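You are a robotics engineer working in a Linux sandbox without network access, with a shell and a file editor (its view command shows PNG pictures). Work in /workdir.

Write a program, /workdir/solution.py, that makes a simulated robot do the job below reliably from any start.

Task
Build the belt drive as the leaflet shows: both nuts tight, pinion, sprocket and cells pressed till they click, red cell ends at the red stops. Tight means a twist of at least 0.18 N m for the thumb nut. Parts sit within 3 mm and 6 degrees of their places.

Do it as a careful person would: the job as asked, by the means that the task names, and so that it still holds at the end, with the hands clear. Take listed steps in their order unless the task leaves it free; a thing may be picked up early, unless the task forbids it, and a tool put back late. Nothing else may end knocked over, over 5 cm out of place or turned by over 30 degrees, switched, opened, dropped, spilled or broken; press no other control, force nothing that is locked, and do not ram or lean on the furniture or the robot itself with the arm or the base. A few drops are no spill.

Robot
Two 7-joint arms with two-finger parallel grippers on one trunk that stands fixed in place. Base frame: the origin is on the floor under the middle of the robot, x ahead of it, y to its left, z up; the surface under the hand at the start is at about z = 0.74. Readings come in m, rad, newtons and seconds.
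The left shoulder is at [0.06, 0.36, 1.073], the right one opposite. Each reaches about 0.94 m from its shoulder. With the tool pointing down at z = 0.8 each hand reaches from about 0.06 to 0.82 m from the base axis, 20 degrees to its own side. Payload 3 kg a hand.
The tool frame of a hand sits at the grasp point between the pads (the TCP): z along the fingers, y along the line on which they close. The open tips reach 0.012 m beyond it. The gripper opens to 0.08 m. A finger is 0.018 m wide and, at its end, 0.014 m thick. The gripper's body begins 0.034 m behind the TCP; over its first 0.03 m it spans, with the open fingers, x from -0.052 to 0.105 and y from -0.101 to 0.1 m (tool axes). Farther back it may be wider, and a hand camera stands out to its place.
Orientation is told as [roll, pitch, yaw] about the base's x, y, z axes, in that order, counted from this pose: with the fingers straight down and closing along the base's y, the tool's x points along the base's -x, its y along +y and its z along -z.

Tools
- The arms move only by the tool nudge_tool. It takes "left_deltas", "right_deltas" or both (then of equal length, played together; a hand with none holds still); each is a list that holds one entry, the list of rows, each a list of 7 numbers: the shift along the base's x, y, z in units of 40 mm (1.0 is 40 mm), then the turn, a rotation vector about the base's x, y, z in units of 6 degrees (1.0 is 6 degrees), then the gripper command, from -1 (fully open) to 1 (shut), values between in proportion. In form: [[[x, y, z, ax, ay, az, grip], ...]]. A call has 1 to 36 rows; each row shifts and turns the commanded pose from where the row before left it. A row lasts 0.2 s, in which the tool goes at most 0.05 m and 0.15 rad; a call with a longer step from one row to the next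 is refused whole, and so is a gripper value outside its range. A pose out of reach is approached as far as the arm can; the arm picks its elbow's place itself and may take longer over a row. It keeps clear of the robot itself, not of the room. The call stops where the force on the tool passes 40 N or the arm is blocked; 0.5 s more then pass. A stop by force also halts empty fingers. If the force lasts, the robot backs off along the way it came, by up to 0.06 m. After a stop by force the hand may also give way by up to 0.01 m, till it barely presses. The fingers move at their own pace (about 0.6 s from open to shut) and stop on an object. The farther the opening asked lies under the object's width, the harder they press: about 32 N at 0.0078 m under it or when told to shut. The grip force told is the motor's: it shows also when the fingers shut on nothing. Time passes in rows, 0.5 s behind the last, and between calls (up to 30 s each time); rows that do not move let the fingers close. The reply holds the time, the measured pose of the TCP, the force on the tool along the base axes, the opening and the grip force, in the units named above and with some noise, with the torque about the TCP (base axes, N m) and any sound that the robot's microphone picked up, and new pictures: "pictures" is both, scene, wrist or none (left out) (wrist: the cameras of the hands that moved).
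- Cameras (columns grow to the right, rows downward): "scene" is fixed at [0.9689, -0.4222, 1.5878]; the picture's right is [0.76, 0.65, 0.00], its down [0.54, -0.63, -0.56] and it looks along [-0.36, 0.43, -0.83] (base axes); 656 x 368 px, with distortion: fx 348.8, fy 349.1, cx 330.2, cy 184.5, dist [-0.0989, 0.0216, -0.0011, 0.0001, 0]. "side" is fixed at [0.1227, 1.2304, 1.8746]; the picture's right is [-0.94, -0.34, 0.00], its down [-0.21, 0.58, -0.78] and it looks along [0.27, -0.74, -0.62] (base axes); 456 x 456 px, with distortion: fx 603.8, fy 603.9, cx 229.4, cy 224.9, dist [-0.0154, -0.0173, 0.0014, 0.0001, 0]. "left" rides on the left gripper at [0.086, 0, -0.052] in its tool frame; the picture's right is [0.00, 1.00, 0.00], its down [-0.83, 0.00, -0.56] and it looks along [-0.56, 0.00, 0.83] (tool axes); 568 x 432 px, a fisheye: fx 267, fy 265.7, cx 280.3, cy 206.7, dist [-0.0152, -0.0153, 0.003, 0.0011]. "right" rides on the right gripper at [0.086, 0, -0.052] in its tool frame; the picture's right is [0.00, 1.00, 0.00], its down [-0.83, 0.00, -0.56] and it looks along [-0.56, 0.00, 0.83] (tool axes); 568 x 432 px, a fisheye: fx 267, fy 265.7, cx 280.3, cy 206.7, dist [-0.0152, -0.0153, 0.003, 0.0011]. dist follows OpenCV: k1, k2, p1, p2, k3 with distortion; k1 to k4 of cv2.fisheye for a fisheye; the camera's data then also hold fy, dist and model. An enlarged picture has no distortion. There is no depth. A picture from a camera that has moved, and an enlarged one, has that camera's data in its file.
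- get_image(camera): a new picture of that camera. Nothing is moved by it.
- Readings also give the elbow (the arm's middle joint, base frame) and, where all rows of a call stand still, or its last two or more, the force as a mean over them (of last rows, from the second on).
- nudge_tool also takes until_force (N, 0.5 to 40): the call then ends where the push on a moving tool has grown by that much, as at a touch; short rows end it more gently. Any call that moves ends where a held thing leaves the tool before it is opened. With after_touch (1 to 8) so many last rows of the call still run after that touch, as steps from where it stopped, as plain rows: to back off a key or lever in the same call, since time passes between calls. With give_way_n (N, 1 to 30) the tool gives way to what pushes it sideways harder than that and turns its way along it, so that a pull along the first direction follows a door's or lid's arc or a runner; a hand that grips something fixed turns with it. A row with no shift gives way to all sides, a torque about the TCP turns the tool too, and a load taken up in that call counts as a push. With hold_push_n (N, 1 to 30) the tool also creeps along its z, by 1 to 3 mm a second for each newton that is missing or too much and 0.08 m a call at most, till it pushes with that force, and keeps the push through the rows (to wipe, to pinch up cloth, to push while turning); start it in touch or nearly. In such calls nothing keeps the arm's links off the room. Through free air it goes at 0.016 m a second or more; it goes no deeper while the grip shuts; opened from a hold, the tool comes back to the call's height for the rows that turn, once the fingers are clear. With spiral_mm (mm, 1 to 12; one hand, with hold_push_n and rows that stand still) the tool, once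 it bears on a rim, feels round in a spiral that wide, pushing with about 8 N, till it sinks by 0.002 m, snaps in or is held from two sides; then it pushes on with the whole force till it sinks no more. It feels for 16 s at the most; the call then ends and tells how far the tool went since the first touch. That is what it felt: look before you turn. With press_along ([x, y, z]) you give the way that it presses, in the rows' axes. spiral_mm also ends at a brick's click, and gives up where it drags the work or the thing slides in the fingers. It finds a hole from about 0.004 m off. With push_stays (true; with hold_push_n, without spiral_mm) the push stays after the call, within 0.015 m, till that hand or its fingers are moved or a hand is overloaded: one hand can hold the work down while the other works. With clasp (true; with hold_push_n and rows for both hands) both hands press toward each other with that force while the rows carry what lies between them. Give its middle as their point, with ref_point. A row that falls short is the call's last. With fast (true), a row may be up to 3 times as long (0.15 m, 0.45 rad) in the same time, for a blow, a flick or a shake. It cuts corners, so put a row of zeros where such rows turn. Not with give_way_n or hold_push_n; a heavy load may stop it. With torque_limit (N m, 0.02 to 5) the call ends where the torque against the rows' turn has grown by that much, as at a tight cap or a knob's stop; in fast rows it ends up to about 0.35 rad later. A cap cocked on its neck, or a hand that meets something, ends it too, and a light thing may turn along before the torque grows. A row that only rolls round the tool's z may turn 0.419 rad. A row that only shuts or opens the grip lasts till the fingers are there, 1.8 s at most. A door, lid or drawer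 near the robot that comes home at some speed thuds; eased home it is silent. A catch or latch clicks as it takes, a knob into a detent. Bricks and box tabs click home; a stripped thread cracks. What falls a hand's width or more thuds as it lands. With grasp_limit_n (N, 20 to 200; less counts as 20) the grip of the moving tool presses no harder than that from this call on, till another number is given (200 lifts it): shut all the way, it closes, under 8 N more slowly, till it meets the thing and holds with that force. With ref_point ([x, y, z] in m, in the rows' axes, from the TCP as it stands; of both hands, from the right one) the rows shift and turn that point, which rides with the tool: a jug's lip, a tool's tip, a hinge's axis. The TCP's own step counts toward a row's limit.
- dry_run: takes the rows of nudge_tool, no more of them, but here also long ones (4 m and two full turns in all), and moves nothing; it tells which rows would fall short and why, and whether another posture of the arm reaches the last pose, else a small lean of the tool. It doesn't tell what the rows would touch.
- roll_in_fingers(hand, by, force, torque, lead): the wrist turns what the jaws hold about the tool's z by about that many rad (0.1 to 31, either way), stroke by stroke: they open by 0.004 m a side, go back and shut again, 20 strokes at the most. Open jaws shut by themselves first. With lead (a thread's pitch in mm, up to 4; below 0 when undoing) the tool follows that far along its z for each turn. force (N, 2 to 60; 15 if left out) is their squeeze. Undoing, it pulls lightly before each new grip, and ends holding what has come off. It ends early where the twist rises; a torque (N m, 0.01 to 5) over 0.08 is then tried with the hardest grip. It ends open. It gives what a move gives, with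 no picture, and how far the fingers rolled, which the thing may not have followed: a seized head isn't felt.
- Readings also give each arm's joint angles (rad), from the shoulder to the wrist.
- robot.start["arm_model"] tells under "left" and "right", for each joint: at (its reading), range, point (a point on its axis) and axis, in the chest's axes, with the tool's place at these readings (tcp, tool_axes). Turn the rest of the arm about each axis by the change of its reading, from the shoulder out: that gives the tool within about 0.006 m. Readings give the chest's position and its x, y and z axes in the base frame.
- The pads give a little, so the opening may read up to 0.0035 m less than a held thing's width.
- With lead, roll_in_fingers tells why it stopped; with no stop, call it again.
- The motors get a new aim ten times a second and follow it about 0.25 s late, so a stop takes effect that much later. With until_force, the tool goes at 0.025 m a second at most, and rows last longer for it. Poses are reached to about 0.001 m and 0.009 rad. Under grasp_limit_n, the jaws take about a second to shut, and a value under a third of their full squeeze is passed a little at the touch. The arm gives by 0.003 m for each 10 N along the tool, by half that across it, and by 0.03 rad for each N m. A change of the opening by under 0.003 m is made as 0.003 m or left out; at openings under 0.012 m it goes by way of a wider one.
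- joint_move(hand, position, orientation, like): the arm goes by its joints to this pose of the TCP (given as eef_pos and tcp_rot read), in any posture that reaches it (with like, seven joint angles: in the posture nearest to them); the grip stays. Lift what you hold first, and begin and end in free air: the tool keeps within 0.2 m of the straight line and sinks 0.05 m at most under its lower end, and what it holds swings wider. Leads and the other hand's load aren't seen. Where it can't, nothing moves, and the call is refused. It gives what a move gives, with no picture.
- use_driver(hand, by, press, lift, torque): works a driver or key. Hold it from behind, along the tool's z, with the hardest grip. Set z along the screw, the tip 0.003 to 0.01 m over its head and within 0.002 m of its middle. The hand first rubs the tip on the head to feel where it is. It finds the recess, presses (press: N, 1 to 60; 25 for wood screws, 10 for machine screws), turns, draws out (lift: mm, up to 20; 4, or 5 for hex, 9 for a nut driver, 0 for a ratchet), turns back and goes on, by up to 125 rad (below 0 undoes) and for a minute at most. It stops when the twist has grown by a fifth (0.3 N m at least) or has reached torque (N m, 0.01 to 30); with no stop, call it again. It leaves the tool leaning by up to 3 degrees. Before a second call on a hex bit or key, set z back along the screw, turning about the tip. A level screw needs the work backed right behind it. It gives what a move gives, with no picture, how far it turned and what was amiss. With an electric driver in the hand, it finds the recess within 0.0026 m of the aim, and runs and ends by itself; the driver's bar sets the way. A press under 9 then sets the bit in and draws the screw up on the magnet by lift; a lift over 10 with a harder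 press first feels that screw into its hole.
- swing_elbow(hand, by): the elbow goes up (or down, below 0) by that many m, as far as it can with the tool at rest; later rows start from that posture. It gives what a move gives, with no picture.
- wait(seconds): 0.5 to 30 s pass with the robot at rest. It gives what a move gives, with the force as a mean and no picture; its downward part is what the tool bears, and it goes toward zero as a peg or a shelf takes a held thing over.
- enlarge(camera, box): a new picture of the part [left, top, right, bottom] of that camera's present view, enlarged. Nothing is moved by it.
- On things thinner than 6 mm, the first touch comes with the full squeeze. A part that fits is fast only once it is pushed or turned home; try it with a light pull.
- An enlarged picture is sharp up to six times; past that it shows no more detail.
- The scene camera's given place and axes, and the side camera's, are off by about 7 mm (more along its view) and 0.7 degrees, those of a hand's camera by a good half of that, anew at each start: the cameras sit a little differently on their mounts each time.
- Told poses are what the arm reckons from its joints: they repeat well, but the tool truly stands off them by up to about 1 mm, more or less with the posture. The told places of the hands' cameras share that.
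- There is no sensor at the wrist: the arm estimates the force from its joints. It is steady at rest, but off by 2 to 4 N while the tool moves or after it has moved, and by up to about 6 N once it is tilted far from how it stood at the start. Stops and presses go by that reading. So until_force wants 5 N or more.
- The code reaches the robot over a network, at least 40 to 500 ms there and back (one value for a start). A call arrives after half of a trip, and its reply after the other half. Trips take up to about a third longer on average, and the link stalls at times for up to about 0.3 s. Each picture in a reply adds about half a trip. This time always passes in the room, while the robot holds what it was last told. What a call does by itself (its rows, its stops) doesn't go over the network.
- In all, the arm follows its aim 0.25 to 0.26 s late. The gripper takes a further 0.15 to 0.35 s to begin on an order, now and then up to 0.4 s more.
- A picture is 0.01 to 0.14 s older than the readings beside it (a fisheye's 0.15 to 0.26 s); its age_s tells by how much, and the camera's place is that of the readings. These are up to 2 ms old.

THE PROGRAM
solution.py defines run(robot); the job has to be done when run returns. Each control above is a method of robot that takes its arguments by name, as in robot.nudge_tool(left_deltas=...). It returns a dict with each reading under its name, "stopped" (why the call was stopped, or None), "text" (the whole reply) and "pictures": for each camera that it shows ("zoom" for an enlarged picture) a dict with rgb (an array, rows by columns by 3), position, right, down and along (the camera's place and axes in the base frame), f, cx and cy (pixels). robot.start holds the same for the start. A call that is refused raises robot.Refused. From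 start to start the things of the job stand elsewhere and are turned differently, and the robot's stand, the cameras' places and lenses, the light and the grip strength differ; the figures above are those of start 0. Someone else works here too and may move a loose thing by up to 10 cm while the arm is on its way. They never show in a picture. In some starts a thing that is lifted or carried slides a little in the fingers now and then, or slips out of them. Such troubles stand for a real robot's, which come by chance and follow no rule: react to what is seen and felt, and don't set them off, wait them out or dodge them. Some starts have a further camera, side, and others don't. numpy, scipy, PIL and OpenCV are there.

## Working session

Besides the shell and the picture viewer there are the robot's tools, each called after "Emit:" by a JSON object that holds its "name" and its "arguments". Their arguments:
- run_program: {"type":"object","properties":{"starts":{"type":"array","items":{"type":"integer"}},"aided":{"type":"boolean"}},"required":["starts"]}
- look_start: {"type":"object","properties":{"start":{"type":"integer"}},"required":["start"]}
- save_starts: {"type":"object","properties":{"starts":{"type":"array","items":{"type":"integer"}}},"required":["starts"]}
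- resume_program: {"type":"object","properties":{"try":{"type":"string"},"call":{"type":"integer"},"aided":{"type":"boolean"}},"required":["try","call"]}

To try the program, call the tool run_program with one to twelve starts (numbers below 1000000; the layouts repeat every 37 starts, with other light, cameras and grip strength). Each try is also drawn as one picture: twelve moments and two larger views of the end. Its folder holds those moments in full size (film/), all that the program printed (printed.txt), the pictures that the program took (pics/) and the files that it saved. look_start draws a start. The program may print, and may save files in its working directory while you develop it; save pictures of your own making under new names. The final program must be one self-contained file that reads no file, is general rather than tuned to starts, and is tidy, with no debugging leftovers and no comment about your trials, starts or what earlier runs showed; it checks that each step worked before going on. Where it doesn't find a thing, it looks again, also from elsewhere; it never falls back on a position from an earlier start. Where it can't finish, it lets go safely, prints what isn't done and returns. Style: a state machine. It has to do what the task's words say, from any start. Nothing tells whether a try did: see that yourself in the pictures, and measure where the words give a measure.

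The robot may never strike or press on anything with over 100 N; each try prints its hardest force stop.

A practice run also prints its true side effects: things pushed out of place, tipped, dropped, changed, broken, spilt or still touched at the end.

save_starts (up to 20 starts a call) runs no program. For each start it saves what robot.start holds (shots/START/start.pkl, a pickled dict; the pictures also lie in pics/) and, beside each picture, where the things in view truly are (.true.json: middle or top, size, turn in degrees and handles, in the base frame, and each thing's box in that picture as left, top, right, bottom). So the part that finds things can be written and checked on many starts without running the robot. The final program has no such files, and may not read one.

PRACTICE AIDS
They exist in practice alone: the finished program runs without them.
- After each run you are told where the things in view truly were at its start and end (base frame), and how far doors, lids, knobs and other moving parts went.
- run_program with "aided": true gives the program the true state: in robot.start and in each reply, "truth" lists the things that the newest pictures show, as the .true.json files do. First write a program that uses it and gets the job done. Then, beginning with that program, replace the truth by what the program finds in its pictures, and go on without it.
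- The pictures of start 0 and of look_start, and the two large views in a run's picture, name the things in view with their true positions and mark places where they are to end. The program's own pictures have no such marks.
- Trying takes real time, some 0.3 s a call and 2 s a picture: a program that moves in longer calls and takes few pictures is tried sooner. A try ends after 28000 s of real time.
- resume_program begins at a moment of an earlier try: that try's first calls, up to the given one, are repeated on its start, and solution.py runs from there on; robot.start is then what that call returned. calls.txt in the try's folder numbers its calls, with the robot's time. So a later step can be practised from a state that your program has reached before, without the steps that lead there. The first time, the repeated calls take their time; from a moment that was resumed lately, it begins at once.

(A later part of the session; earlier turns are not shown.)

```bash
cd /workdir; ls; ls src dev; wc -l src/*; cat src/00_head* src/10_* src/20_*
```

```text
dev
pics
runs
shots
solution.py
src
start0
dev:
__pycache__
bench.py
benches.pkl
build.py
calls.py
collect.py
core.py
data.py
dbg.py
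dbg2.py
e1.py
e2.py
e3.py
e4.py
ed.py
exp1.py
final_a.py
fr.py
full.py
inhand_new.py
kin.py
logs.py
meas.py
mk.sh
mk_inhand.py
mont.py
ortho.py
parts_meas.py
plate_meas.py
pm.py
rec.py
refurnish.py
replay.py
resurvey.py
smoke.py
surv.py
t157.py
t_21.py
t_21b.py
t_21c.py
t_21d.py
t_253.py
t_all.py
t_brute.py
t_cal.py
t_cal2.py
t_cal3.py
t_cal4.py
t_cand.py
t_cast.py
t_col.py
t_d.py
t_f.py
t_f2.py
t_fix.py
t_i.py
t_inhand.py
t_inhand2.py
t_leaf.py
t_leaf2.py
t_lift.py
t_look.py
t_map.py
t_motor.py
t_odds.py
t_plan.py
t_prof.py
t_push.py
t_search.py
t_sh.py
t_slips.py
t_tight.py
t_top.py
truth.py
v_cr.py
xl.py

src:
00_head.py
10_geometry.py
20_kit.py
30_camera.py
40_fit.py
45_search.py
50_arm.py
53_relief.py
55_bench.py
60_plan.py
65_pilot.py
70_job.py
    20 src/00_head.py
   185 src/10_geometry.py
   204 src/20_kit.py
   144 src/30_camera.py
    91 src/40_fit.py
   155 src/45_search.py
   221 src/50_arm.py
    53 src/53_relief.py
   227 src/55_bench.py
   298 src/60_plan.py
   110 src/65_pilot.py
   408 src/70_job.py
  2116 total
"""Builds the belt drive of the leaflet with a two-armed robot.

The hand cameras are calibrated on the drive plate, and every part is found by fitting
its known shape to the pictures.  A state machine then takes the leaflet's steps in
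order: find a part, plan a grasp, pick it up, measure it in the hand, fit it, press or
tighten it, and check the result.  Lengths are in millimetres, angles in radians.
"""
import contextlib
import copy
import functools
import itertools
import math
import re
from dataclasses import dataclass, replace

import cv2
import numpy as np
from scipy import ndimage
from scipy.spatial.transform import Rotation

# --------------------------------------------------------------------------- geometry

DEG = math.pi / 180
X, Y, Z = np.eye(3)


def unit(v):
    return v / np.maximum(np.linalg.norm(v, axis=-1, keepdims=True), 1e-12)


def turn(vector):
    """The rotation matrix of a rotation vector."""
    return cv2.Rodrigues(np.asarray(vector, float))[0]


def rotation_vector(matrix):
    return Rotation.from_matrix(matrix).as_rotvec()


def angle_between(a, b):
    return math.atan2(np.linalg.norm(np.cross(a, b)), np.dot(a, b))


def swing(a, b):
    """The smallest rotation that takes direction a to direction b."""
    axis = np.cross(a, b)
    if np.linalg.norm(axis) < 1e-9:
        axis = np.cross(a, X if abs(a[0]) < 0.9 else Y)
    return turn(unit(axis) * angle_between(a, b))


def pose(position=(0, 0, 0), rotation=np.eye(3)):
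    matrix = np.eye(4)
    matrix[:3, :3], matrix[:3, 3] = rotation, position
    return matrix


def inverse(matrix):
    return pose(-matrix[:3, 3] @ matrix[:3, :3], matrix[:3, :3].T)


def shifted(matrix, shift):
    return pose(matrix[:3, 3] + shift, matrix[:3, :3])


def turned_about(point, rotation):
    return pose(point - rotation @ point, rotation)


def apply(matrix, points):
    return np.asarray(points, float) @ matrix[:3, :3].T + matrix[:3, 3]


def segment(start, end, spacing):
    """Points along a straight edge, and its direction at each."""
    start, span = np.asarray(start, float), np.subtract(end, start)
    count = max(1, round(np.linalg.norm(span) / spacing))
    points = start + np.outer((np.arange(count) + 0.5) / count, span)
    return points, np.tile(unit(span), (count, 1))


def circle(centre, radius, spacing):
    """Points round a level circle, and its direction at each."""
    angles = np.linspace(0, math.tau, max(8, round(math.tau * radius / spacing)), endpoint=False)
    outward = np.c_[np.cos(angles), np.sin(angles), 0 * angles]
    return np.add(centre, radius * outward), outward[:, [1, 0, 2]] * (-1, 1, 0)


def ticks(low, high, spacing):
    return np.linspace(low, high, math.ceil((high - low) / spacing) + 1)


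@dataclass(frozen=True)
class Cylinder:
    """An upright cylinder; teeth reach that far to either side of its radius."""
    radius: float
    bottom: float
    top: float
    colour: str
    x: float = 0
    y: float = 0
    teeth: float = 0

    def edges(self, eye, spacing):
        towards = eye[:2] - (self.x, self.y)
        bearing = math.atan2(towards[1], towards[0])
        spread = math.acos(min(1, self.radius / max(np.linalg.norm(towards), 1e-6)))
        for angle in (bearing - spread, bearing + spread):
            x, y = self.x + self.radius * math.cos(angle), self.y + self.radius * math.sin(angle)
            yield segment((x, y, self.bottom), (x, y, self.top), spacing)
        for z in (self.bottom, self.top):
            yield circle((self.x, self.y, z), self.radius, spacing)

    def entry(self, eye, rays, slack):
        """How far along each ray the solid, shrunk by slack, begins (inf if missed)."""
        offset = eye[:2] - (self.x, self.y)
        a = rays[:, 0] ** 2 + rays[:, 1] ** 2 + 1e-12
        b = rays[:, :2] @ offset
        square = b * b - a * (offset @ offset - (self.radius - slack) ** 2)
        root = np.sqrt(np.maximum(square, 0))
        caps = np.subtract((self.bottom + slack, self.top - slack), eye[2]) / (rays[:, 2:] + 1e-12)
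        near = np.maximum((-b - root) / a, caps.min(1))
        far = np.minimum((-b + root) / a, caps.max(1))
        return np.where((square > 0) & (far > near) & (far > 0), near, np.inf)

    def surface(self, spacing):
        radius = self.radius + self.teeth
        rings = [(radius, z) for z in ticks(self.bottom, self.top, 2 * spacing)]
        rings += [(r, z) for r in np.arange(radius - 2 * spacing, 0, -2 * spacing) for z in (self.bottom, self.top)]
        return np.vstack([circle((self.x, self.y, z), r, spacing)[0] for r, z in rings])


@dataclass(frozen=True)
class Box:
    x: tuple
    y: tuple
    z: tuple
    colour: str
    teeth: float = 0

    @property
    def bounds(self):
        return np.sort([self.x, self.y, self.z], axis=1).T.astype(float)

    @property
    def corners(self):
        return np.array(list(itertools.product(self.x, self.y, self.z)), float)

    def edges(self, eye, spacing):
        corners = self.corners
        for index, bit in itertools.product(range(8), (1, 2, 4)):
            if not index & bit:
                yield segment(corners[index], corners[index | bit], spacing)

    def entry(self, eye, rays, slack):
        low, high = self.bounds
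        first, second = (low + slack - eye) / (rays + 1e-12), (high - slack - eye) / (rays + 1e-12)
        near, far = np.minimum(first, second).max(1), np.maximum(first, second).min(1)
        return np.where((far > near) & (far > 0), near, np.inf)

    def surface(self, spacing):
        low, high = self.bounds
        grid = np.stack(np.meshgrid(*(ticks(a, b, spacing) for a, b in zip(low, high))), -1).reshape(-1, 3)
        return grid[((grid == low) | (grid == high)).any(1)]


@dataclass(frozen=True)
class Ring:
    """A circular edge on a face, such as the mouth of a bore."""
    radius: float
    z: float
    x: float = 0
    y: float = 0
    teeth: float = 0

    def edges(self, eye, spacing):
        yield circle((self.x, self.y, self.z), self.radius, spacing / 2)


class Shape:
    """Solids and marks in a frame of their own."""

    def __init__(self, *members):
        self.members = members
        self.solids = [member for member in members if not isinstance(member, Ring)]
        self.points = np.vstack([solid.surface(3 if isinstance(solid, Cylinder) else 4) for solid in self.solids])
        self.middle = (self.points.min(0) + self.points.max(0)) / 2
        self.reach = np.linalg.norm(self.points - self.middle, axis=1).max()

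    def entries(self, eye, points, slack=0.0):
        """For each solid, the share of the way from the eye to each point at which it is met."""
        return np.array([solid.entry(eye, points - eye, slack) for solid in self.solids])

    def hides(self, eye, points, slack=0.15):
        return self.entries(eye, points, slack).min(0) < 1

    def outline(self, eye, spacing):
        """The edges seen from the eye: points, their directions, and the size of their teeth."""
        runs = [(points, tangents, np.full(len(points), float(member.teeth)))
                for member in self.members for points, tangents in member.edges(eye, spacing)]
        points, tangents, teeth = (np.concatenate(column) for column in zip(*runs))
        seen = ~self.hides(eye, points)
        return points[seen], tangents[seen], teeth[seen]


# ----------------------------------------------------------------------------- the kit
# The plate's frame has its origin in the middle of the plate's top face, with the cell
# holders toward -x and the red stops toward -y.  A part's axis is its z.

ROW_X, WELL_Y, POST_Y = 26, 58, 88
SHAFT_Y = {"white": 26, "yellow": -6, "blue": -42}
BUSH_LENGTH = {"white": 26, "yellow": 34, "blue": 42}
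HOLDER_X, HOLDER_Y = -40, 38
SHAFT_TOP, POST_TOP, STUD_TOP = 65, 56, 74
BOARD_Z, TABLE_Z = -12, -21
BOARD_X, BOARD_Y = (-123, 167), (-340, 340)
SIGNS = list(itertools.product((-1, 1), repeat=2))


def holder(x, y):
    yield Box((x - 11, x + 11), (y - 29, y + 29), (0, 2.7), "black")
    yield Box((x - 8, x + 8), (y - 29, y - 25.7), (2.7, 15), "red")
    yield Box((x - 8, x + 8), (y + 25.7, y + 29), (2.7, 15), "black")
    for a, b in SIGNS:
        yield Box((x + a * 7.6, x + a * 10.7), (y + b * 17.4, y + b * 22.7), (2.7, 11.3), "black")


def cradle(x, y):
    yield Box((x - 11, x + 11), (y - 22, y + 22), (BOARD_Z, -6), "wood")
    for a, b in SIGNS:
        yield Box((x + a * 7.7, x + a * 11), (y + b * 16, y + b * 22), (-6, -1), "wood")


def peg(x, y):
    yield Cylinder(10, BOARD_Z, -4, "wood", x, y)
    yield Cylinder(2.2, -4, 1.5, "wood", x, y)


PLATE = Shape(
    Box((-60, 60), (-102, 102), (BOARD_Z, 0), "white"), Ring(14.7, 0, ROW_X, WELL_Y),
    *(Cylinder(2.5, 0, SHAFT_TOP - 1, "steel", ROW_X, y) for y in SHAFT_Y.values()),
    *(Cylinder(6, 0, POST_TOP, "brass", ROW_X, y) for y in (POST_Y, -POST_Y)),
    *(Cylinder(3, POST_TOP, STUD_TOP, "steel", ROW_X, y) for y in (POST_Y, -POST_Y)),
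    *holder(HOLDER_X, HOLDER_Y), *holder(HOLDER_X, -HOLDER_Y))
BOARD = Shape(Box(BOARD_X, BOARD_Y, (TABLE_Z, BOARD_Z), "board"))
FITTINGS = [
    Shape(*(Box((a * 60.5, a * 71), (-50, 50), (BOARD_Z, -4), "wood") for a in (-1, 1)),
          *(Box((-28, 28), (b * 102.5, b * 113), (BOARD_Z, -4), "wood") for b in (-1, 1))),
    Shape(*(Box((104, 140), (y - 4, y + 4), (BOARD_Z, -2), "wood") for y in (-65, 65))),
    *(Shape(*peg(x, y)) for x in (-63, 22) for y in (-170, -255)),
    *(Shape(*cradle(97, y)) for y in (-170, -255)),
    *(Shape(Cylinder(2, BOARD_Z, -2, "wood", 2, y)) for y in (165, 225, 285)),
    *(Shape(Cylinder(2.6, BOARD_Z, -2, "wood", 72, y)) for y in (165, 225)),
    Shape(Cylinder(4, BOARD_Z, -4, "wood", -63, 225))]
LEAFLET = Shape(Box((0, 6), (-210, 210), (0, 297), "white"))
LEAFLET_Z, LEAFLET_LEAN = TABLE_Z + 4.7, 30 * DEG
BASKET = Shape(Box((-132, 132), (-107, 107), (0, 80), "white"), Box((-112, 112), (-127, 127), (0, 80), "white"),
               *(Cylinder(20, 0, 80, "white", a * 112, b * 107) for a, b in SIGNS))
BASKET_RIM = Shape(*(Box((a * 128.5, a * 131.5), (-100, 100), (79.5, 80), "white") for a in (-1, 1)),
                   *(Box((-105, 105), (b * 123.5, b * 126.5), (79.5, 80), "white") for b in (-1, 1)))


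@dataclass(frozen=True, eq=False)
class Kind:
    """A kind of part.

    The pads take it across its axis, where it is `width` wide, at one of `heights`, the first
    for choice.  `disc` is the height of a wider portion below that.
    """
    name: str
    shape: Shape
    colour: str
    width: float
    heights: tuple
    disc: float = 0
    reversible: bool = False

    @property
    def length(self):
        return self.shape.points[:, 2].max()

    def badge(self):
        """The portion of the part that has its main colour."""
        return Shape(*(solid for solid in self.shape.solids if solid.colour == self.colour))

    def may_cover(self, area):
        """Whether a patch of its colour, seen from above, is about the right size."""
        face = np.prod(np.sort(np.ptp(self.badge.points, axis=0))[1:])
        return 0.15 * face < area < 3 * face + 900


def bored(radius, length, *solids):
    return Shape(*solids, Ring(radius, 0), Ring(radius, length))


def bush(colour):
    length = BUSH_LENGTH[colour]
    return Kind(f"{colour} bush", bored(2.85, length, Cylinder(6, 0, length, colour)), colour,
                12, (length - 8, length / 2), reversible=True)


def gear(colour):
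    shape = bored(2.85, 16, Cylinder(23.9, 0, 6, colour, teeth=1.1), Cylinder(7.9, 6, 16, colour, teeth=1.1))
    return Kind(f"{colour} gear", shape, colour, 15, (12.5,), disc=6)


CELL = Kind("cell", Shape(Cylinder(7, 0, 34, "green"), Cylinder(7, 34, 50, "red")), "red", 14, (25, 15, 35))
MOTOR = Kind("motor", Shape(Cylinder(14, 0, 5, "black"), Cylinder(14, 5, 31, "steel"), Ring(13, 32),
                            Cylinder(5, 31, 34, "steel"), Cylinder(2, 34, 43, "steel")), "steel", 28, (26, 18))
PINION = Kind("pinion", bored(2.35, 10, Cylinder(7.9, 0, 10, "brass", teeth=1.1)), "brass", 15, (6.5,),
              reversible=True)
BUSHES = {colour: bush(colour) for colour in SHAFT_Y}
GEARS = {"white": gear("white"), "yellow": gear("yellow"),
         "blue": Kind("blue gear", Shape(Cylinder(27.9, 0, 6, "blue", teeth=1.1), Cylinder(7, 6, 24, "blue"),
                                         Cylinder(4, 24, 34, "steel"), Ring(2.85, 0)), "blue", 14, (17,), disc=6)}
BRIDGE = Kind("bridge", Shape(Box((-13, 13), (-99, 99), (0, 5), "red"), *(
    Ring(radius, z, 0, y) for z in (0, 5)
    for radius, y in ((3.3, POST_Y), (3.3, -POST_Y), (2.9, SHAFT_Y["white"]), (2.9, SHAFT_Y["yellow"]),
                      (7.5, SHAFT_Y["blue"])))), "red", 26, (0.5,))
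NUT = Kind("thumb nut", bored(3.35, 15, Cylinder(7, 0, 5, "brass"), Cylinder(12.7, 5, 15, "brass", teeth=0.3)),
           "brass", 25, (11,))
SPROCKET = Kind("sprocket", bored(4.35, 15, Cylinder(18.2, 0, 5, "black", teeth=1.8), Cylinder(10, 5, 15, "black")),
                "black", 20, (11.5,), disc=5)


@dataclass(eq=False)
class Thing:
    shape: Shape
    pose: np.ndarray

    @property
    def middle(self):
        return apply(self.pose, self.shape.middle)

    @property
    def points(self):
        return apply(self.pose, self.shape.points)


@dataclass(eq=False)
class Part(Thing):
    kind: Kind
    fitted: bool = False


@dataclass(frozen=True, eq=False)
class Step:
    """A step of the leaflet.

    `seat` is the part's place in the plate's frame.  Counted from there upward, it meets what
    guides it at `guide`, comes to rest at `rest` before it is pressed or screwed home, and may
    be let go at up to `drop`.  The fingers may lean from its axis by up to `lean` degrees.
    """
    title: str
    kind: Kind
    seat: np.ndarray
    guide: float
    rest: float = 0
    drop: float = 0
    lean: float = 0
    carrier: Kind = None

    @property
    def clicks(self):
        return self.kind in (CELL, PINION, SPROCKET)


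def in_row(y, z):
    return pose((ROW_X, y, z))


STEPS = [
    *(Step(f"press the {which} cell in", CELL, pose((HOLDER_X, y + 25, 10), turn(X * 90 * DEG)), 12, rest=5, lean=180)
      for which, y in (("first", -HOLDER_Y), ("second", HOLDER_Y))),
    Step("set the motor in its well", MOTOR, in_row(WELL_Y, -9), 9, drop=2, lean=20),
    Step("press the pinion on", PINION, in_row(WELL_Y, 25), 10, rest=1, lean=20, carrier=MOTOR),
    *(Step(f"put the {colour} bush on", BUSHES[colour], in_row(y, 0), SHAFT_TOP, drop=44, lean=60)
      for colour, y in SHAFT_Y.items()),
    *(Step(f"put the {colour} gear on", GEARS[colour], in_row(y, BUSH_LENGTH[colour]), SHAFT_TOP - BUSH_LENGTH[colour],
           drop=6, lean=30) for colour, y in SHAFT_Y.items()),
    Step("put the bridge on", BRIDGE, in_row(0, POST_TOP), STUD_TOP - POST_TOP + 2, drop=2, lean=50),
    *(Step(f"tighten the {which} nut", NUT, in_row(y, POST_TOP + 5), STUD_TOP - POST_TOP - 5, rest=6)
      for which, y in (("first", POST_Y), ("second", -POST_Y))),
    Step("press the sprocket on", SPROCKET, in_row(SHAFT_Y["blue"], 66), 10, rest=1, lean=20, carrier=GEARS["blue"]),
]


PAD_CENTRE = 7


def fingers(opening):
    half = opening / 2
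    return [Box((-breadth, breadth), (side * half, side * (half + thickness)), z, "grey") for side in (-1, 1)
            for breadth, thickness, z in ((9, 14, (-8, 12)), (10, 20, (-18, -8)), (10.5, 27, (-34, -18)))]


# The gripper in its tool frame: body, motor box, camera, its bracket, and the wrist.
HAND_BODY = [Box((-21, 21), (-101, 101), (-100, -34), "grey"), Box((-52, -20), (-16, 16), (-85, -46), "grey"),
             Box((66, 106), (-14, 14), (-75, -34), "grey"), Box((20, 80), (-14, 14), (-100, -58), "grey"),
             Cylinder(55, -250, -95, "grey")]


def hand_shape(opening):
    """What the hand camera sees of its own gripper, at an opening in whole millimetres."""
    return Shape(*fingers(opening), HAND_BODY[0])
```

```bash
cd /workdir; cat src/30_* src/40_* src/45_*
```

```text
# ---------------------------------------------------------------------------- pictures

# Colours, as the logarithms of red/green, blue/green and green less those of the work
# board: their mean, their spread, and how common they are.  Glare has entries of its own.
PALETTE = [
    ("board", (-0.02, 0.01, -0.25), (0.045, 0.05, 0.45), 3.0),
    ("table", (0.24, -0.18, 0.3), (0.05, 0.07, 0.7), 3.0),
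    ("table", (0.29, -0.35, 0.3), (0.05, 0.07, 0.6), 0.4),
    ("white", (0.11, 0.05, 0.65), (0.035, 0.05, 0.4), 0.5),
    ("white", (0.06, 0.09, 1.1), (0.04, 0.06, 0.2), 0.2),
    ("black", (0.10, 0.06, -1.2), (0.04, 0.05, 0.6), 0.5),
    ("yellow", (0.36, -1.45, 0.2), (0.10, 0.35, 0.7), 1.0),
    ("yellow", (0.18, -0.75, 1.0), (0.10, 0.22, 0.25), 0.3),
    ("blue", (-0.5, 0.72, -0.3), (0.25, 0.15, 0.7), 1.0),
    ("red", (1.3, -0.22, -0.6), (0.35, 0.15, 0.7), 1.0),
    ("green", (-0.13, -0.17, -1.0), (0.08, 0.06, 0.45), 0.5),
]
COLOURS = ["board", "table", "white", "black", "yellow", "blue", "red", "green"]
CHANNELS = {name: index for index, name in enumerate(COLOURS)}
CHANNELS.update(brass=CHANNELS["yellow"], wood=CHANNELS["table"], steel=CHANNELS["white"])
EDGE_DIRECTIONS = 8


def colour_odds(rgb, board_colour):
    """For each colour the chance that a pixel shows it; white in deep shade may look black."""
    logs = np.log(rgb + 6) - np.log(board_colour + 6).astype(np.float32)
    tones = (logs[..., 0] - logs[..., 1], logs[..., 2] - logs[..., 1], logs[..., 1])
    odds = np.zeros((len(COLOURS), *rgb.shape[:2]), np.float32)
    for name, mean, spread, share in PALETTE:
        distance = sum(((tone - m) / s) ** 2 for tone, m, s in zip(tones, mean, spread))
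        odds[CHANNELS[name]] += share / math.prod(spread) * (1 + distance / 6) ** -4.5
    odds /= odds.sum(0) + 0.03
    odds[CHANNELS["white"]] += 0.8 * odds[CHANNELS["black"]]
    return list(odds)


def edge_strengths(rgb):
    """For each direction, how surely an edge runs across it near a pixel."""
    dx, dy = (cv2.Sobel(rgb, cv2.CV_32F, *order, scale=1 / 8) for order in ((1, 0), (0, 1)))
    xx, xy, yy = (dx * dx).sum(2), (dx * dy).sum(2), (dy * dy).sum(2)
    strength = np.clip(np.sqrt((xx + yy) * 120 / (rgb.mean(2) + 30)) / 8 - 0.3, 0, 1)
    direction = np.arctan2(2 * xy, xx - yy) / 2
    return [cv2.blur(cv2.dilate(strength * np.cos(direction - angle) ** 8, np.ones((3, 3))), (3, 3))
            for angle in np.linspace(0, math.pi, EDGE_DIRECTIONS, endpoint=False, dtype=np.float32)]


class View:
    """One picture of a hand camera, with all that is needed to project into it."""

    def __init__(self, picture, camera, tool, opening, load=None):
        self.rgb = np.asarray(picture["rgb"])
        self.camera, self.tool, self.hand = camera, tool, hand_shape(round(opening))
        self.loads = [Thing(load.shape, tool @ load.pose)] if load else []
        self.focal = np.array([picture["f"], picture.get("fy", picture["f"])])
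        self.centre = np.array([picture["cx"], picture["cy"]])
        self.fisheye = picture["dist"] if picture.get("model") == "fisheye" else None
        self.size = np.array(self.rgb.shape[1::-1])
        self.shrink = 3 if self.fisheye is None else 1

    @property
    def pose(self):
        return self.tool @ self.camera.mount

    @property
    def eye(self):
        return self.pose[:3, 3]

    def from_the_hand(self):
        """The same picture in the tool's frame, for looking at the load."""
        view = copy.copy(self)
        view.tool, view.loads = pose(), []
        return view

    def lens(self, points):
        """Pixels of points that are given in the camera's frame."""
        if self.fisheye is None:
            return self.centre + self.focal * points[..., :2] / np.maximum(points[..., 2:], 1e-3)
        radius = np.hypot(points[..., 0], points[..., 1]) + 1e-9
        angle = np.minimum(np.arctan2(radius, points[..., 2]), 1.5)
        bent = angle * np.polyval([*self.fisheye[::-1], 1], angle * angle)
        return self.centre + self.focal * points[..., :2] * (bent / radius)[..., None]

    def project(self, points):
        return self.lens(apply(inverse(self.pose), points))

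    def pixels_per_mm(self, point):
        local = apply(inverse(self.pose), point)
        return self.focal[0] / (local[2] if self.fisheye is None else np.linalg.norm(local))

    def contains(self, pixels, border=4):
        inside = ((pixels > border) & (pixels < self.size - 1 - border)).all(-1)
        if self.fisheye is None:
            return inside
        return inside & (np.linalg.norm(pixels - self.size / 2, axis=-1) < 0.485 * self.size[0] - border)

    def sees(self, points, others=()):
        """Which points are in the picture and hidden neither by the hand nor by other things."""
        seen, eye = self.contains(self.project(points)), self.eye
        screens = [(Thing(self.hand, self.tool), -1.0), *((load, -2.0) for load in self.loads)]
        for screen, slack in screens + [(thing, 0.3) for thing in others]:
            shape, place = screen.shape, screen.pose
            local_eye, local = apply(inverse(place), eye), apply(inverse(place), points)
            rays, towards = unit(local - local_eye), shape.middle - local_eye
            close = seen & (towards @ towards - (rays @ towards) ** 2 < (shape.reach + 2) ** 2)
            if close.any():
                seen[close] = ~shape.hides(local_eye, local[close], slack)
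        return seen

    def features(self):
        """Colour odds and edge strengths, from 0 to 255, at a coarser scale if the picture is enlarged."""
        small = cv2.resize(self.rgb, None, fx=1 / self.shrink, fy=1 / self.shrink, interpolation=cv2.INTER_AREA)
        smooth = cv2.GaussianBlur(small.astype(np.float32), (0, 0), 0.7)
        return (255 * np.array(colour_odds(smooth, self.camera.board_colour) + edge_strengths(smooth))).astype(np.uint8)

    def feature_index(self, pixels):
        """Where pixels lie in one flattened channel of the features."""
        columns, rows = np.rint((pixels + 0.5) / self.shrink - 0.5).astype(np.int32).T
        return rows * self.features.shape[2] + columns


@functools.lru_cache(maxsize=8)
def blurred(view, sigma):
    return cv2.GaussianBlur(view.rgb.astype(np.float32), (0, 0), sigma)


def sample(image, pixels):
    """Interpolates an image at a two-dimensional array of pixels."""
    return cv2.remap(image, pixels.astype(np.float32), None, cv2.INTER_LINEAR, borderMode=cv2.BORDER_REPLICATE)


@dataclass
class Camera:
    """What is learnt about one hand camera: how it really sits, and its colour cast."""
    mount: np.ndarray
    board_colour: np.ndarray


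def guess_board_colour(picture):
    """The work board's colour in a camera, judged by the white gripper at the foot of its picture."""
    white = np.median(np.asarray(picture["rgb"])[-32:-7, 200:370], axis=(0, 1)) + 6
    return white / white[1] * (79, 92, 91) - 6


# ------------------------------------------------------------------- fitting by edges

def nearest_edges(view, pixels, normals, window, ramp):
    """Looks along each normal for the nearest strong edge; gives its offset and its contrast.

    A row of teeth is averaged along its length and so becomes one edge, `ramp` pixels soft.
    """
    fine = max(0.5, window / 7)
    step = np.maximum(fine, ramp / 2.5)[:, None]
    steps = np.arange(-13, 14)
    tangents = normals[:, ::-1] * (-1, 1)
    line = pixels[:, None] + (step * steps)[..., None] * normals[:, None]
    image = blurred(view, 2.0 ** round(math.log2(0.8 * fine)))
    breadth = np.maximum(2.5 * fine, 1.3 * ramp)[:, None]
    profile = np.mean([sample(image, line + (k * breadth * tangents)[:, None]) for k in np.linspace(-1, 1, 7)], axis=0)
    rise = profile[:, 4:] + profile[:, 3:-1] - profile[:, 1:-3] - profile[:, :-4]
    contrast = np.linalg.norm(rise, axis=2) / 2 * np.sqrt(120 / (profile[:, 2:-2].mean(2) + 30))
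    before, here, after = contrast[:, :-2], contrast[:, 1:-1], contrast[:, 2:]
    offsets = step * steps[3:-3]
    nearness = np.exp(-0.5 * (offsets / np.maximum(0.6 * window, ramp)[:, None]) ** 2)
    merit = np.minimum(here, 45) * nearness * ((here >= before) & (here > after))
    best = (np.arange(len(pixels)), merit.argmax(1))
    bend = np.minimum(before[best] - 2 * here[best] + after[best], -1e-6)
    offset = offsets[best] + step[:, 0] * np.clip((before[best] - after[best]) / (2 * bend), -0.5, 0.5)
    return offset, here[best] * (merit[best] > 0)


@dataclass
class Fit:
    pose: np.ndarray
    support: float
    correction: np.ndarray


def fit_edges(shape, start, views, doubt, windows, others=(), axes=np.eye(3), mount_doubt=(0,) * 6,
              size_doubt=0.0, spacing=1.5):
    """Moves a shape until its edges lie on those of the pictures.

    `doubt` tells how far the shape may be shifted along and turned about `axes`, and
    `mount_doubt` the same for the camera on its mount.  `windows` are the distances, in
    millimetres, within which edges are sought in each round.  The support of the result is
    the share of the visible outline that lies on an edge.
    """
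    spread = np.array([*doubt, *mount_doubt, size_doubt], float)
    free = np.flatnonzero(spread)
    pivot = apply(start, shape.middle)

    def placed(state):
        rotation = turn(axes @ state[3:6])
        return pose(pivot + axes @ state[:3] + rotation @ (start[:3, 3] - pivot), rotation @ start[:3, :3])

    def mount(state):
        return pose(state[6:9], turn(state[9:12]))

    def projected(view, state, points):
        grown = shape.middle + (points - shape.middle) * (1 + state[12])
        return view.lens(apply(inverse(view.pose @ mount(state)) @ placed(state), grown))

    state, support = np.zeros(13), 0.0
    for window in windows:
        rows = []
        for view in views:
            place = placed(state)
            scale = view.pixels_per_mm(apply(place, shape.middle))
            points, tangents, teeth = shape.outline(apply(inverse(place), view.eye), max(spacing, 3 / scale))
            seen = view.sees(apply(place, points), others)
            if seen.sum() < 6:
                continue
            points, tangents, teeth = points[seen], tangents[seen], teeth[seen]
            pixels = projected(view, state, points)
            normals = unit(projected(view, state, points + 0.05 * tangents) - pixels)[:, ::-1] * (-1, 1)
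            reach = max(window * scale, 1.5)
            offset, contrast = nearest_edges(view, pixels, normals, reach, 1.2 * teeth * scale)
            slopes = [((projected(view, state + 1e-4 * np.eye(13)[k], points) - pixels) * normals).sum(1) / 1e-4
                      for k in free]
            noise = np.sqrt(0.3 ** 2 + (0.1 * scale) ** 2 + (0.3 * teeth * scale) ** 2)
            rows.append(np.column_stack([offset, contrast, noise, np.hypot(noise, 0.25 * reach), *slopes]))
        if not rows:
            return Fit(start, 0.0, pose())
        table = np.vstack(rows)
        offset, contrast, noise, tolerance = table[:, :4].T
        slopes, trust, change = table[:, 4:], np.clip((contrast - 5) / 15, 0, 1), np.zeros(len(free))
        for _ in range(5):
            weight = 0.3 * trust / (1 + ((offset - slopes @ change) / tolerance) ** 2) / noise ** 2
            normal = slopes.T @ (slopes * weight[:, None]) + np.diag(spread[free] ** -2.0)
            change = np.linalg.solve(normal, slopes.T @ (weight * offset) - state[free] / spread[free] ** 2)
        state[free] += change
        support = float(np.mean(trust * (abs(offset - slopes @ change) < 2.5 * noise)))
    return Fit(placed(state), support, mount(state))


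# ------------------------------------------------------------------ searching by looks

def grid(xs, ys, zs):
    return np.stack(np.meshgrid(xs, ys, zs, indexing="ij"), -1).astype(float)


def sunflower(count):
    """Points spread evenly over the unit disc."""
    radii, angles = np.sqrt((np.arange(count) + 0.5) / count), 2.39996 * np.arange(count)
    return np.c_[radii * np.cos(angles), radii * np.sin(angles)]


def template(shape, place, view, others):
    """What a shape at this place should show: channels, pixels, and weights that sum up its looks.

    Its colours count for it inside its outline and against it just outside, and its edges
    count for it.  The last result is the share of the shape that is in sight.
    """
    eye, rim = apply(inverse(place), view.eye), max(4.0, 0.06 * shape.reach)
    facing = swing(Z, unit(shape.middle - eye))[:, :2].T
    probes = shape.middle + (shape.reach + rim) * sunflower(350 if shape.reach < 60 else 1500) @ facing
    core, body, halo = (shape.entries(eye, probes, slack) for slack in (0.5, -0.3 * rim, -rim))
    inside = np.isfinite(core.min(0))
    outside = np.isfinite(halo.min(0)) & ~np.isfinite(body.min(0))
    colours = np.array([CHANNELS[solid.colour] for solid in shape.solids])
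    edge, tangents, _ = shape.outline(eye, min(0.2 * shape.reach, 12))
    points = apply(place, np.vstack([eye + (probes - eye)[inside] * core.min(0)[inside, None], probes[outside], edge]))
    pixels, seen = view.project(points), view.sees(points, others)
    dx, dy = (view.project(apply(place, edge + 0.1 * tangents)) - pixels[len(pixels) - len(edge):]).T
    directions = np.rint(np.arctan2(dx, -dy) / math.pi * EDGE_DIRECTIONS).astype(int) % EDGE_DIRECTIONS
    channels = np.concatenate([colours[core.argmin(0)[inside]], colours[halo.argmin(0)[outside]],
                               len(COLOURS) + directions])
    group = np.repeat([0, 1, 2], [inside.sum(), outside.sum(), len(edge)])[seen]
    weights = (np.array([0.6, -0.6, 0.4]) / np.maximum(np.bincount(group, minlength=3), 5))[group]
    return channels[seen], pixels[seen], weights / 255, np.mean(seen)


def looks(shape, place, shifts, views, others):
    """How much the pictures look like the shape, from 0 to 1, at each of some small shifts of its place."""
    total, sight = np.zeros(len(shifts)), 0.0
    middle = apply(place, shape.middle)
    for view in views:
        channels, pixels, weights, share = template(shape, place, view, others)
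        if share > 0.2:
            moves = view.feature_index(view.project(middle + shifts) - view.project(middle))
            index = channels * view.features[0].size + view.feature_index(pixels)
            total += share * (view.features.take(index + moves[:, None], mode="clip") @ weights)
            sight += share
    return total / max(sight, 0.6)


def best_places(shape, places, shifts, views, others, penalty=lambda place: 0):
    """Some rough places, each at its best shift, the best first."""
    scores = np.array([looks(shape, place, shifts, views, others) - penalty(place) for place in places])
    return [shifted(places[index], shifts[scores[index].argmax()]) for index in np.argsort(-scores.max(1))]


def attitudes(kind):
    """The ways in which a part may stand, lean or lie."""
    if kind is BRIDGE:
        return [turn(Z * bearing) for bearing in np.arange(0, math.tau, 4 * DEG)]
    tilts = [tilt * DEG for tilt in (0, 15, 30, 55, 75, 90, 105, 125, 155, 180) if tilt <= 90 or not kind.reversible]
    return [turn(Z * bearing) @ turn(Y * tilt) for tilt in tilts for bearing in np.linspace(
        0, math.tau, max(1, round(math.tau * math.sin(tilt) * kind.shape.reach / 8)), endpoint=False)]


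def resting(kind, attitude, spot):
    """The place of a part with its coloured portion over the spot and its lowest point level with it."""
    offsets = (kind.shape.points - kind.badge.middle) @ attitude.T
    return pose(spot - offsets[:, 2].min() * Z - attitude @ kind.badge.middle, attitude)


@dataclass
class Sighting:
    pose: np.ndarray
    score: float


def judge(kind, fit, views, others):
    """How well a fitted part agrees with the pictures, from 0 to 1."""
    return Sighting(fit.pose, 0.6 * looks(kind.shape, fit.pose, np.zeros((1, 3)), views, others)[0] + 0.4 * fit.support)


def settle(kind, start, views, others, doubt=4.0, may_lean=True):
    """Fits a part from a rough place."""
    angle = min(0.3, 1.5 * doubt / kind.shape.reach)
    turns = (angle, angle, angle * (kind is BRIDGE)) if may_lean else (0, 0, angle)
    windows = [doubt * share for share in (1, 0.7, 0.5) if doubt * share > 1] + [1, 0.6, 0.6]
    fit = fit_edges(kind.shape, start, views, (doubt, doubt, doubt, *turns), windows, others,
                    start[:3, :3] if may_lean else np.eye(3))
    return judge(kind, fit, views, others)


def level_axis(place):
    """The upright or level direction that is nearest to a part's axis."""
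    axis = place[:3, 2]
    return np.sign(axis[2]) * Z if abs(axis[2]) > 0.7 else unit(axis * (1, 1, 0))


def levelled(kind, sighting, views, others):
    """The part set upright or lying flat, if the pictures agree with that as well."""
    axis, level = sighting.pose[:3, 2], level_axis(sighting.pose)
    if angle_between(axis, level) > min(16 * DEG, 3 / kind.shape.reach):
        return sighting
    start = turned_about(apply(sighting.pose, kind.shape.middle), swing(axis, level)) @ sighting.pose
    righted = settle(kind, start, views, others, 1.5, may_lean=False)
    return righted if righted.score > sighting.score - 0.06 else sighting


def find_in_hand(kind, expected, views, sure_of_lean):
    """Where a part sits between the pads: about where it was taken, unless it has slid or turned."""
    views = [view.from_the_hand() for view in views]
    lean = 0.004 if sure_of_lean else 0.04
    fit = fit_edges(kind.shape, expected, views, (0.3, 0.5, 0.3, 0.004, lean, 0.004), (1.5, 1, 0.6, 0.6),
                    size_doubt=0.02 * (kind is not BRIDGE))
    kept = judge(kind, fit, views, ())
    angles = np.arange(-50, 51, 10) * DEG * min(1, 25 / kind.shape.reach)
    places = [turned_about(PAD_CENTRE * Z, turn(Y * angle)) @ expected for angle in angles]
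    shifts = grid(ticks(-9, 9, 1.5), [0], ticks(-6, 15, 1.5)).reshape(-1, 3)
    angle = min(0.15, 3 / kind.shape.reach)
    fits = [fit_edges(kind.shape, start, views, (2, 0.5, 2, 0.01, angle, 0.01), (2, 1.5, 1, 0.6, 0.6))
            for start in best_places(kind.shape, places, shifts, views, ())[:3]]
    slid = max((judge(kind, fit, views, ()) for fit in fits), key=lambda found: found.score)
    turned = angle_between(slid.pose[:3, 2], expected[:3, 2])
    return slid if slid.score > kept.score + 0.06 + 0.2 * turned else kept


class Overview:
    """The colours that several pictures agree on, at some heights over a grid of floor points.

    A picture counts only where it shows no known thing, down to the lowest of the heights.
    """
    SPACING = 4

    def __init__(self, views, floor, heights=(0,), known=()):
        self.floor, flat = floor[:, :, 0], floor.reshape(-1, 3)
        self.agreed = np.zeros((len(COLOURS), *self.floor.shape[:2]))
        for height in heights:
            total, count = np.zeros((len(COLOURS), len(flat)), np.float32), np.zeros(len(flat))
            for view in views:
                rays = flat + height * Z - view.eye
                beyond = view.eye + rays * (1 - (height - heights[0]) / rays[:, 2:])
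                seen = view.sees(beyond, known)
                colours = view.features[:len(COLOURS)].reshape(len(COLOURS), -1)
                total[:, seen] += np.log(colours[:, view.feature_index(view.project(beyond[seen]))] / 255 + 0.1)
                count += seen
            agreed = (np.exp(total / np.maximum(count, 1)) - 0.1) * (count >= (2 if height else 1))
            self.agreed = np.maximum(self.agreed, agreed.reshape(self.agreed.shape))

    def patches(self, colour, free=True):
        """The points of each patch of a colour where the ground is free, the largest first."""
        labels, count = ndimage.label(ndimage.gaussian_filter(self.agreed[CHANNELS[colour]] * free, 0.8) > 0.3)
        return sorted((self.floor[labels == label] for label in range(1, count + 1)), key=len, reverse=True)
```

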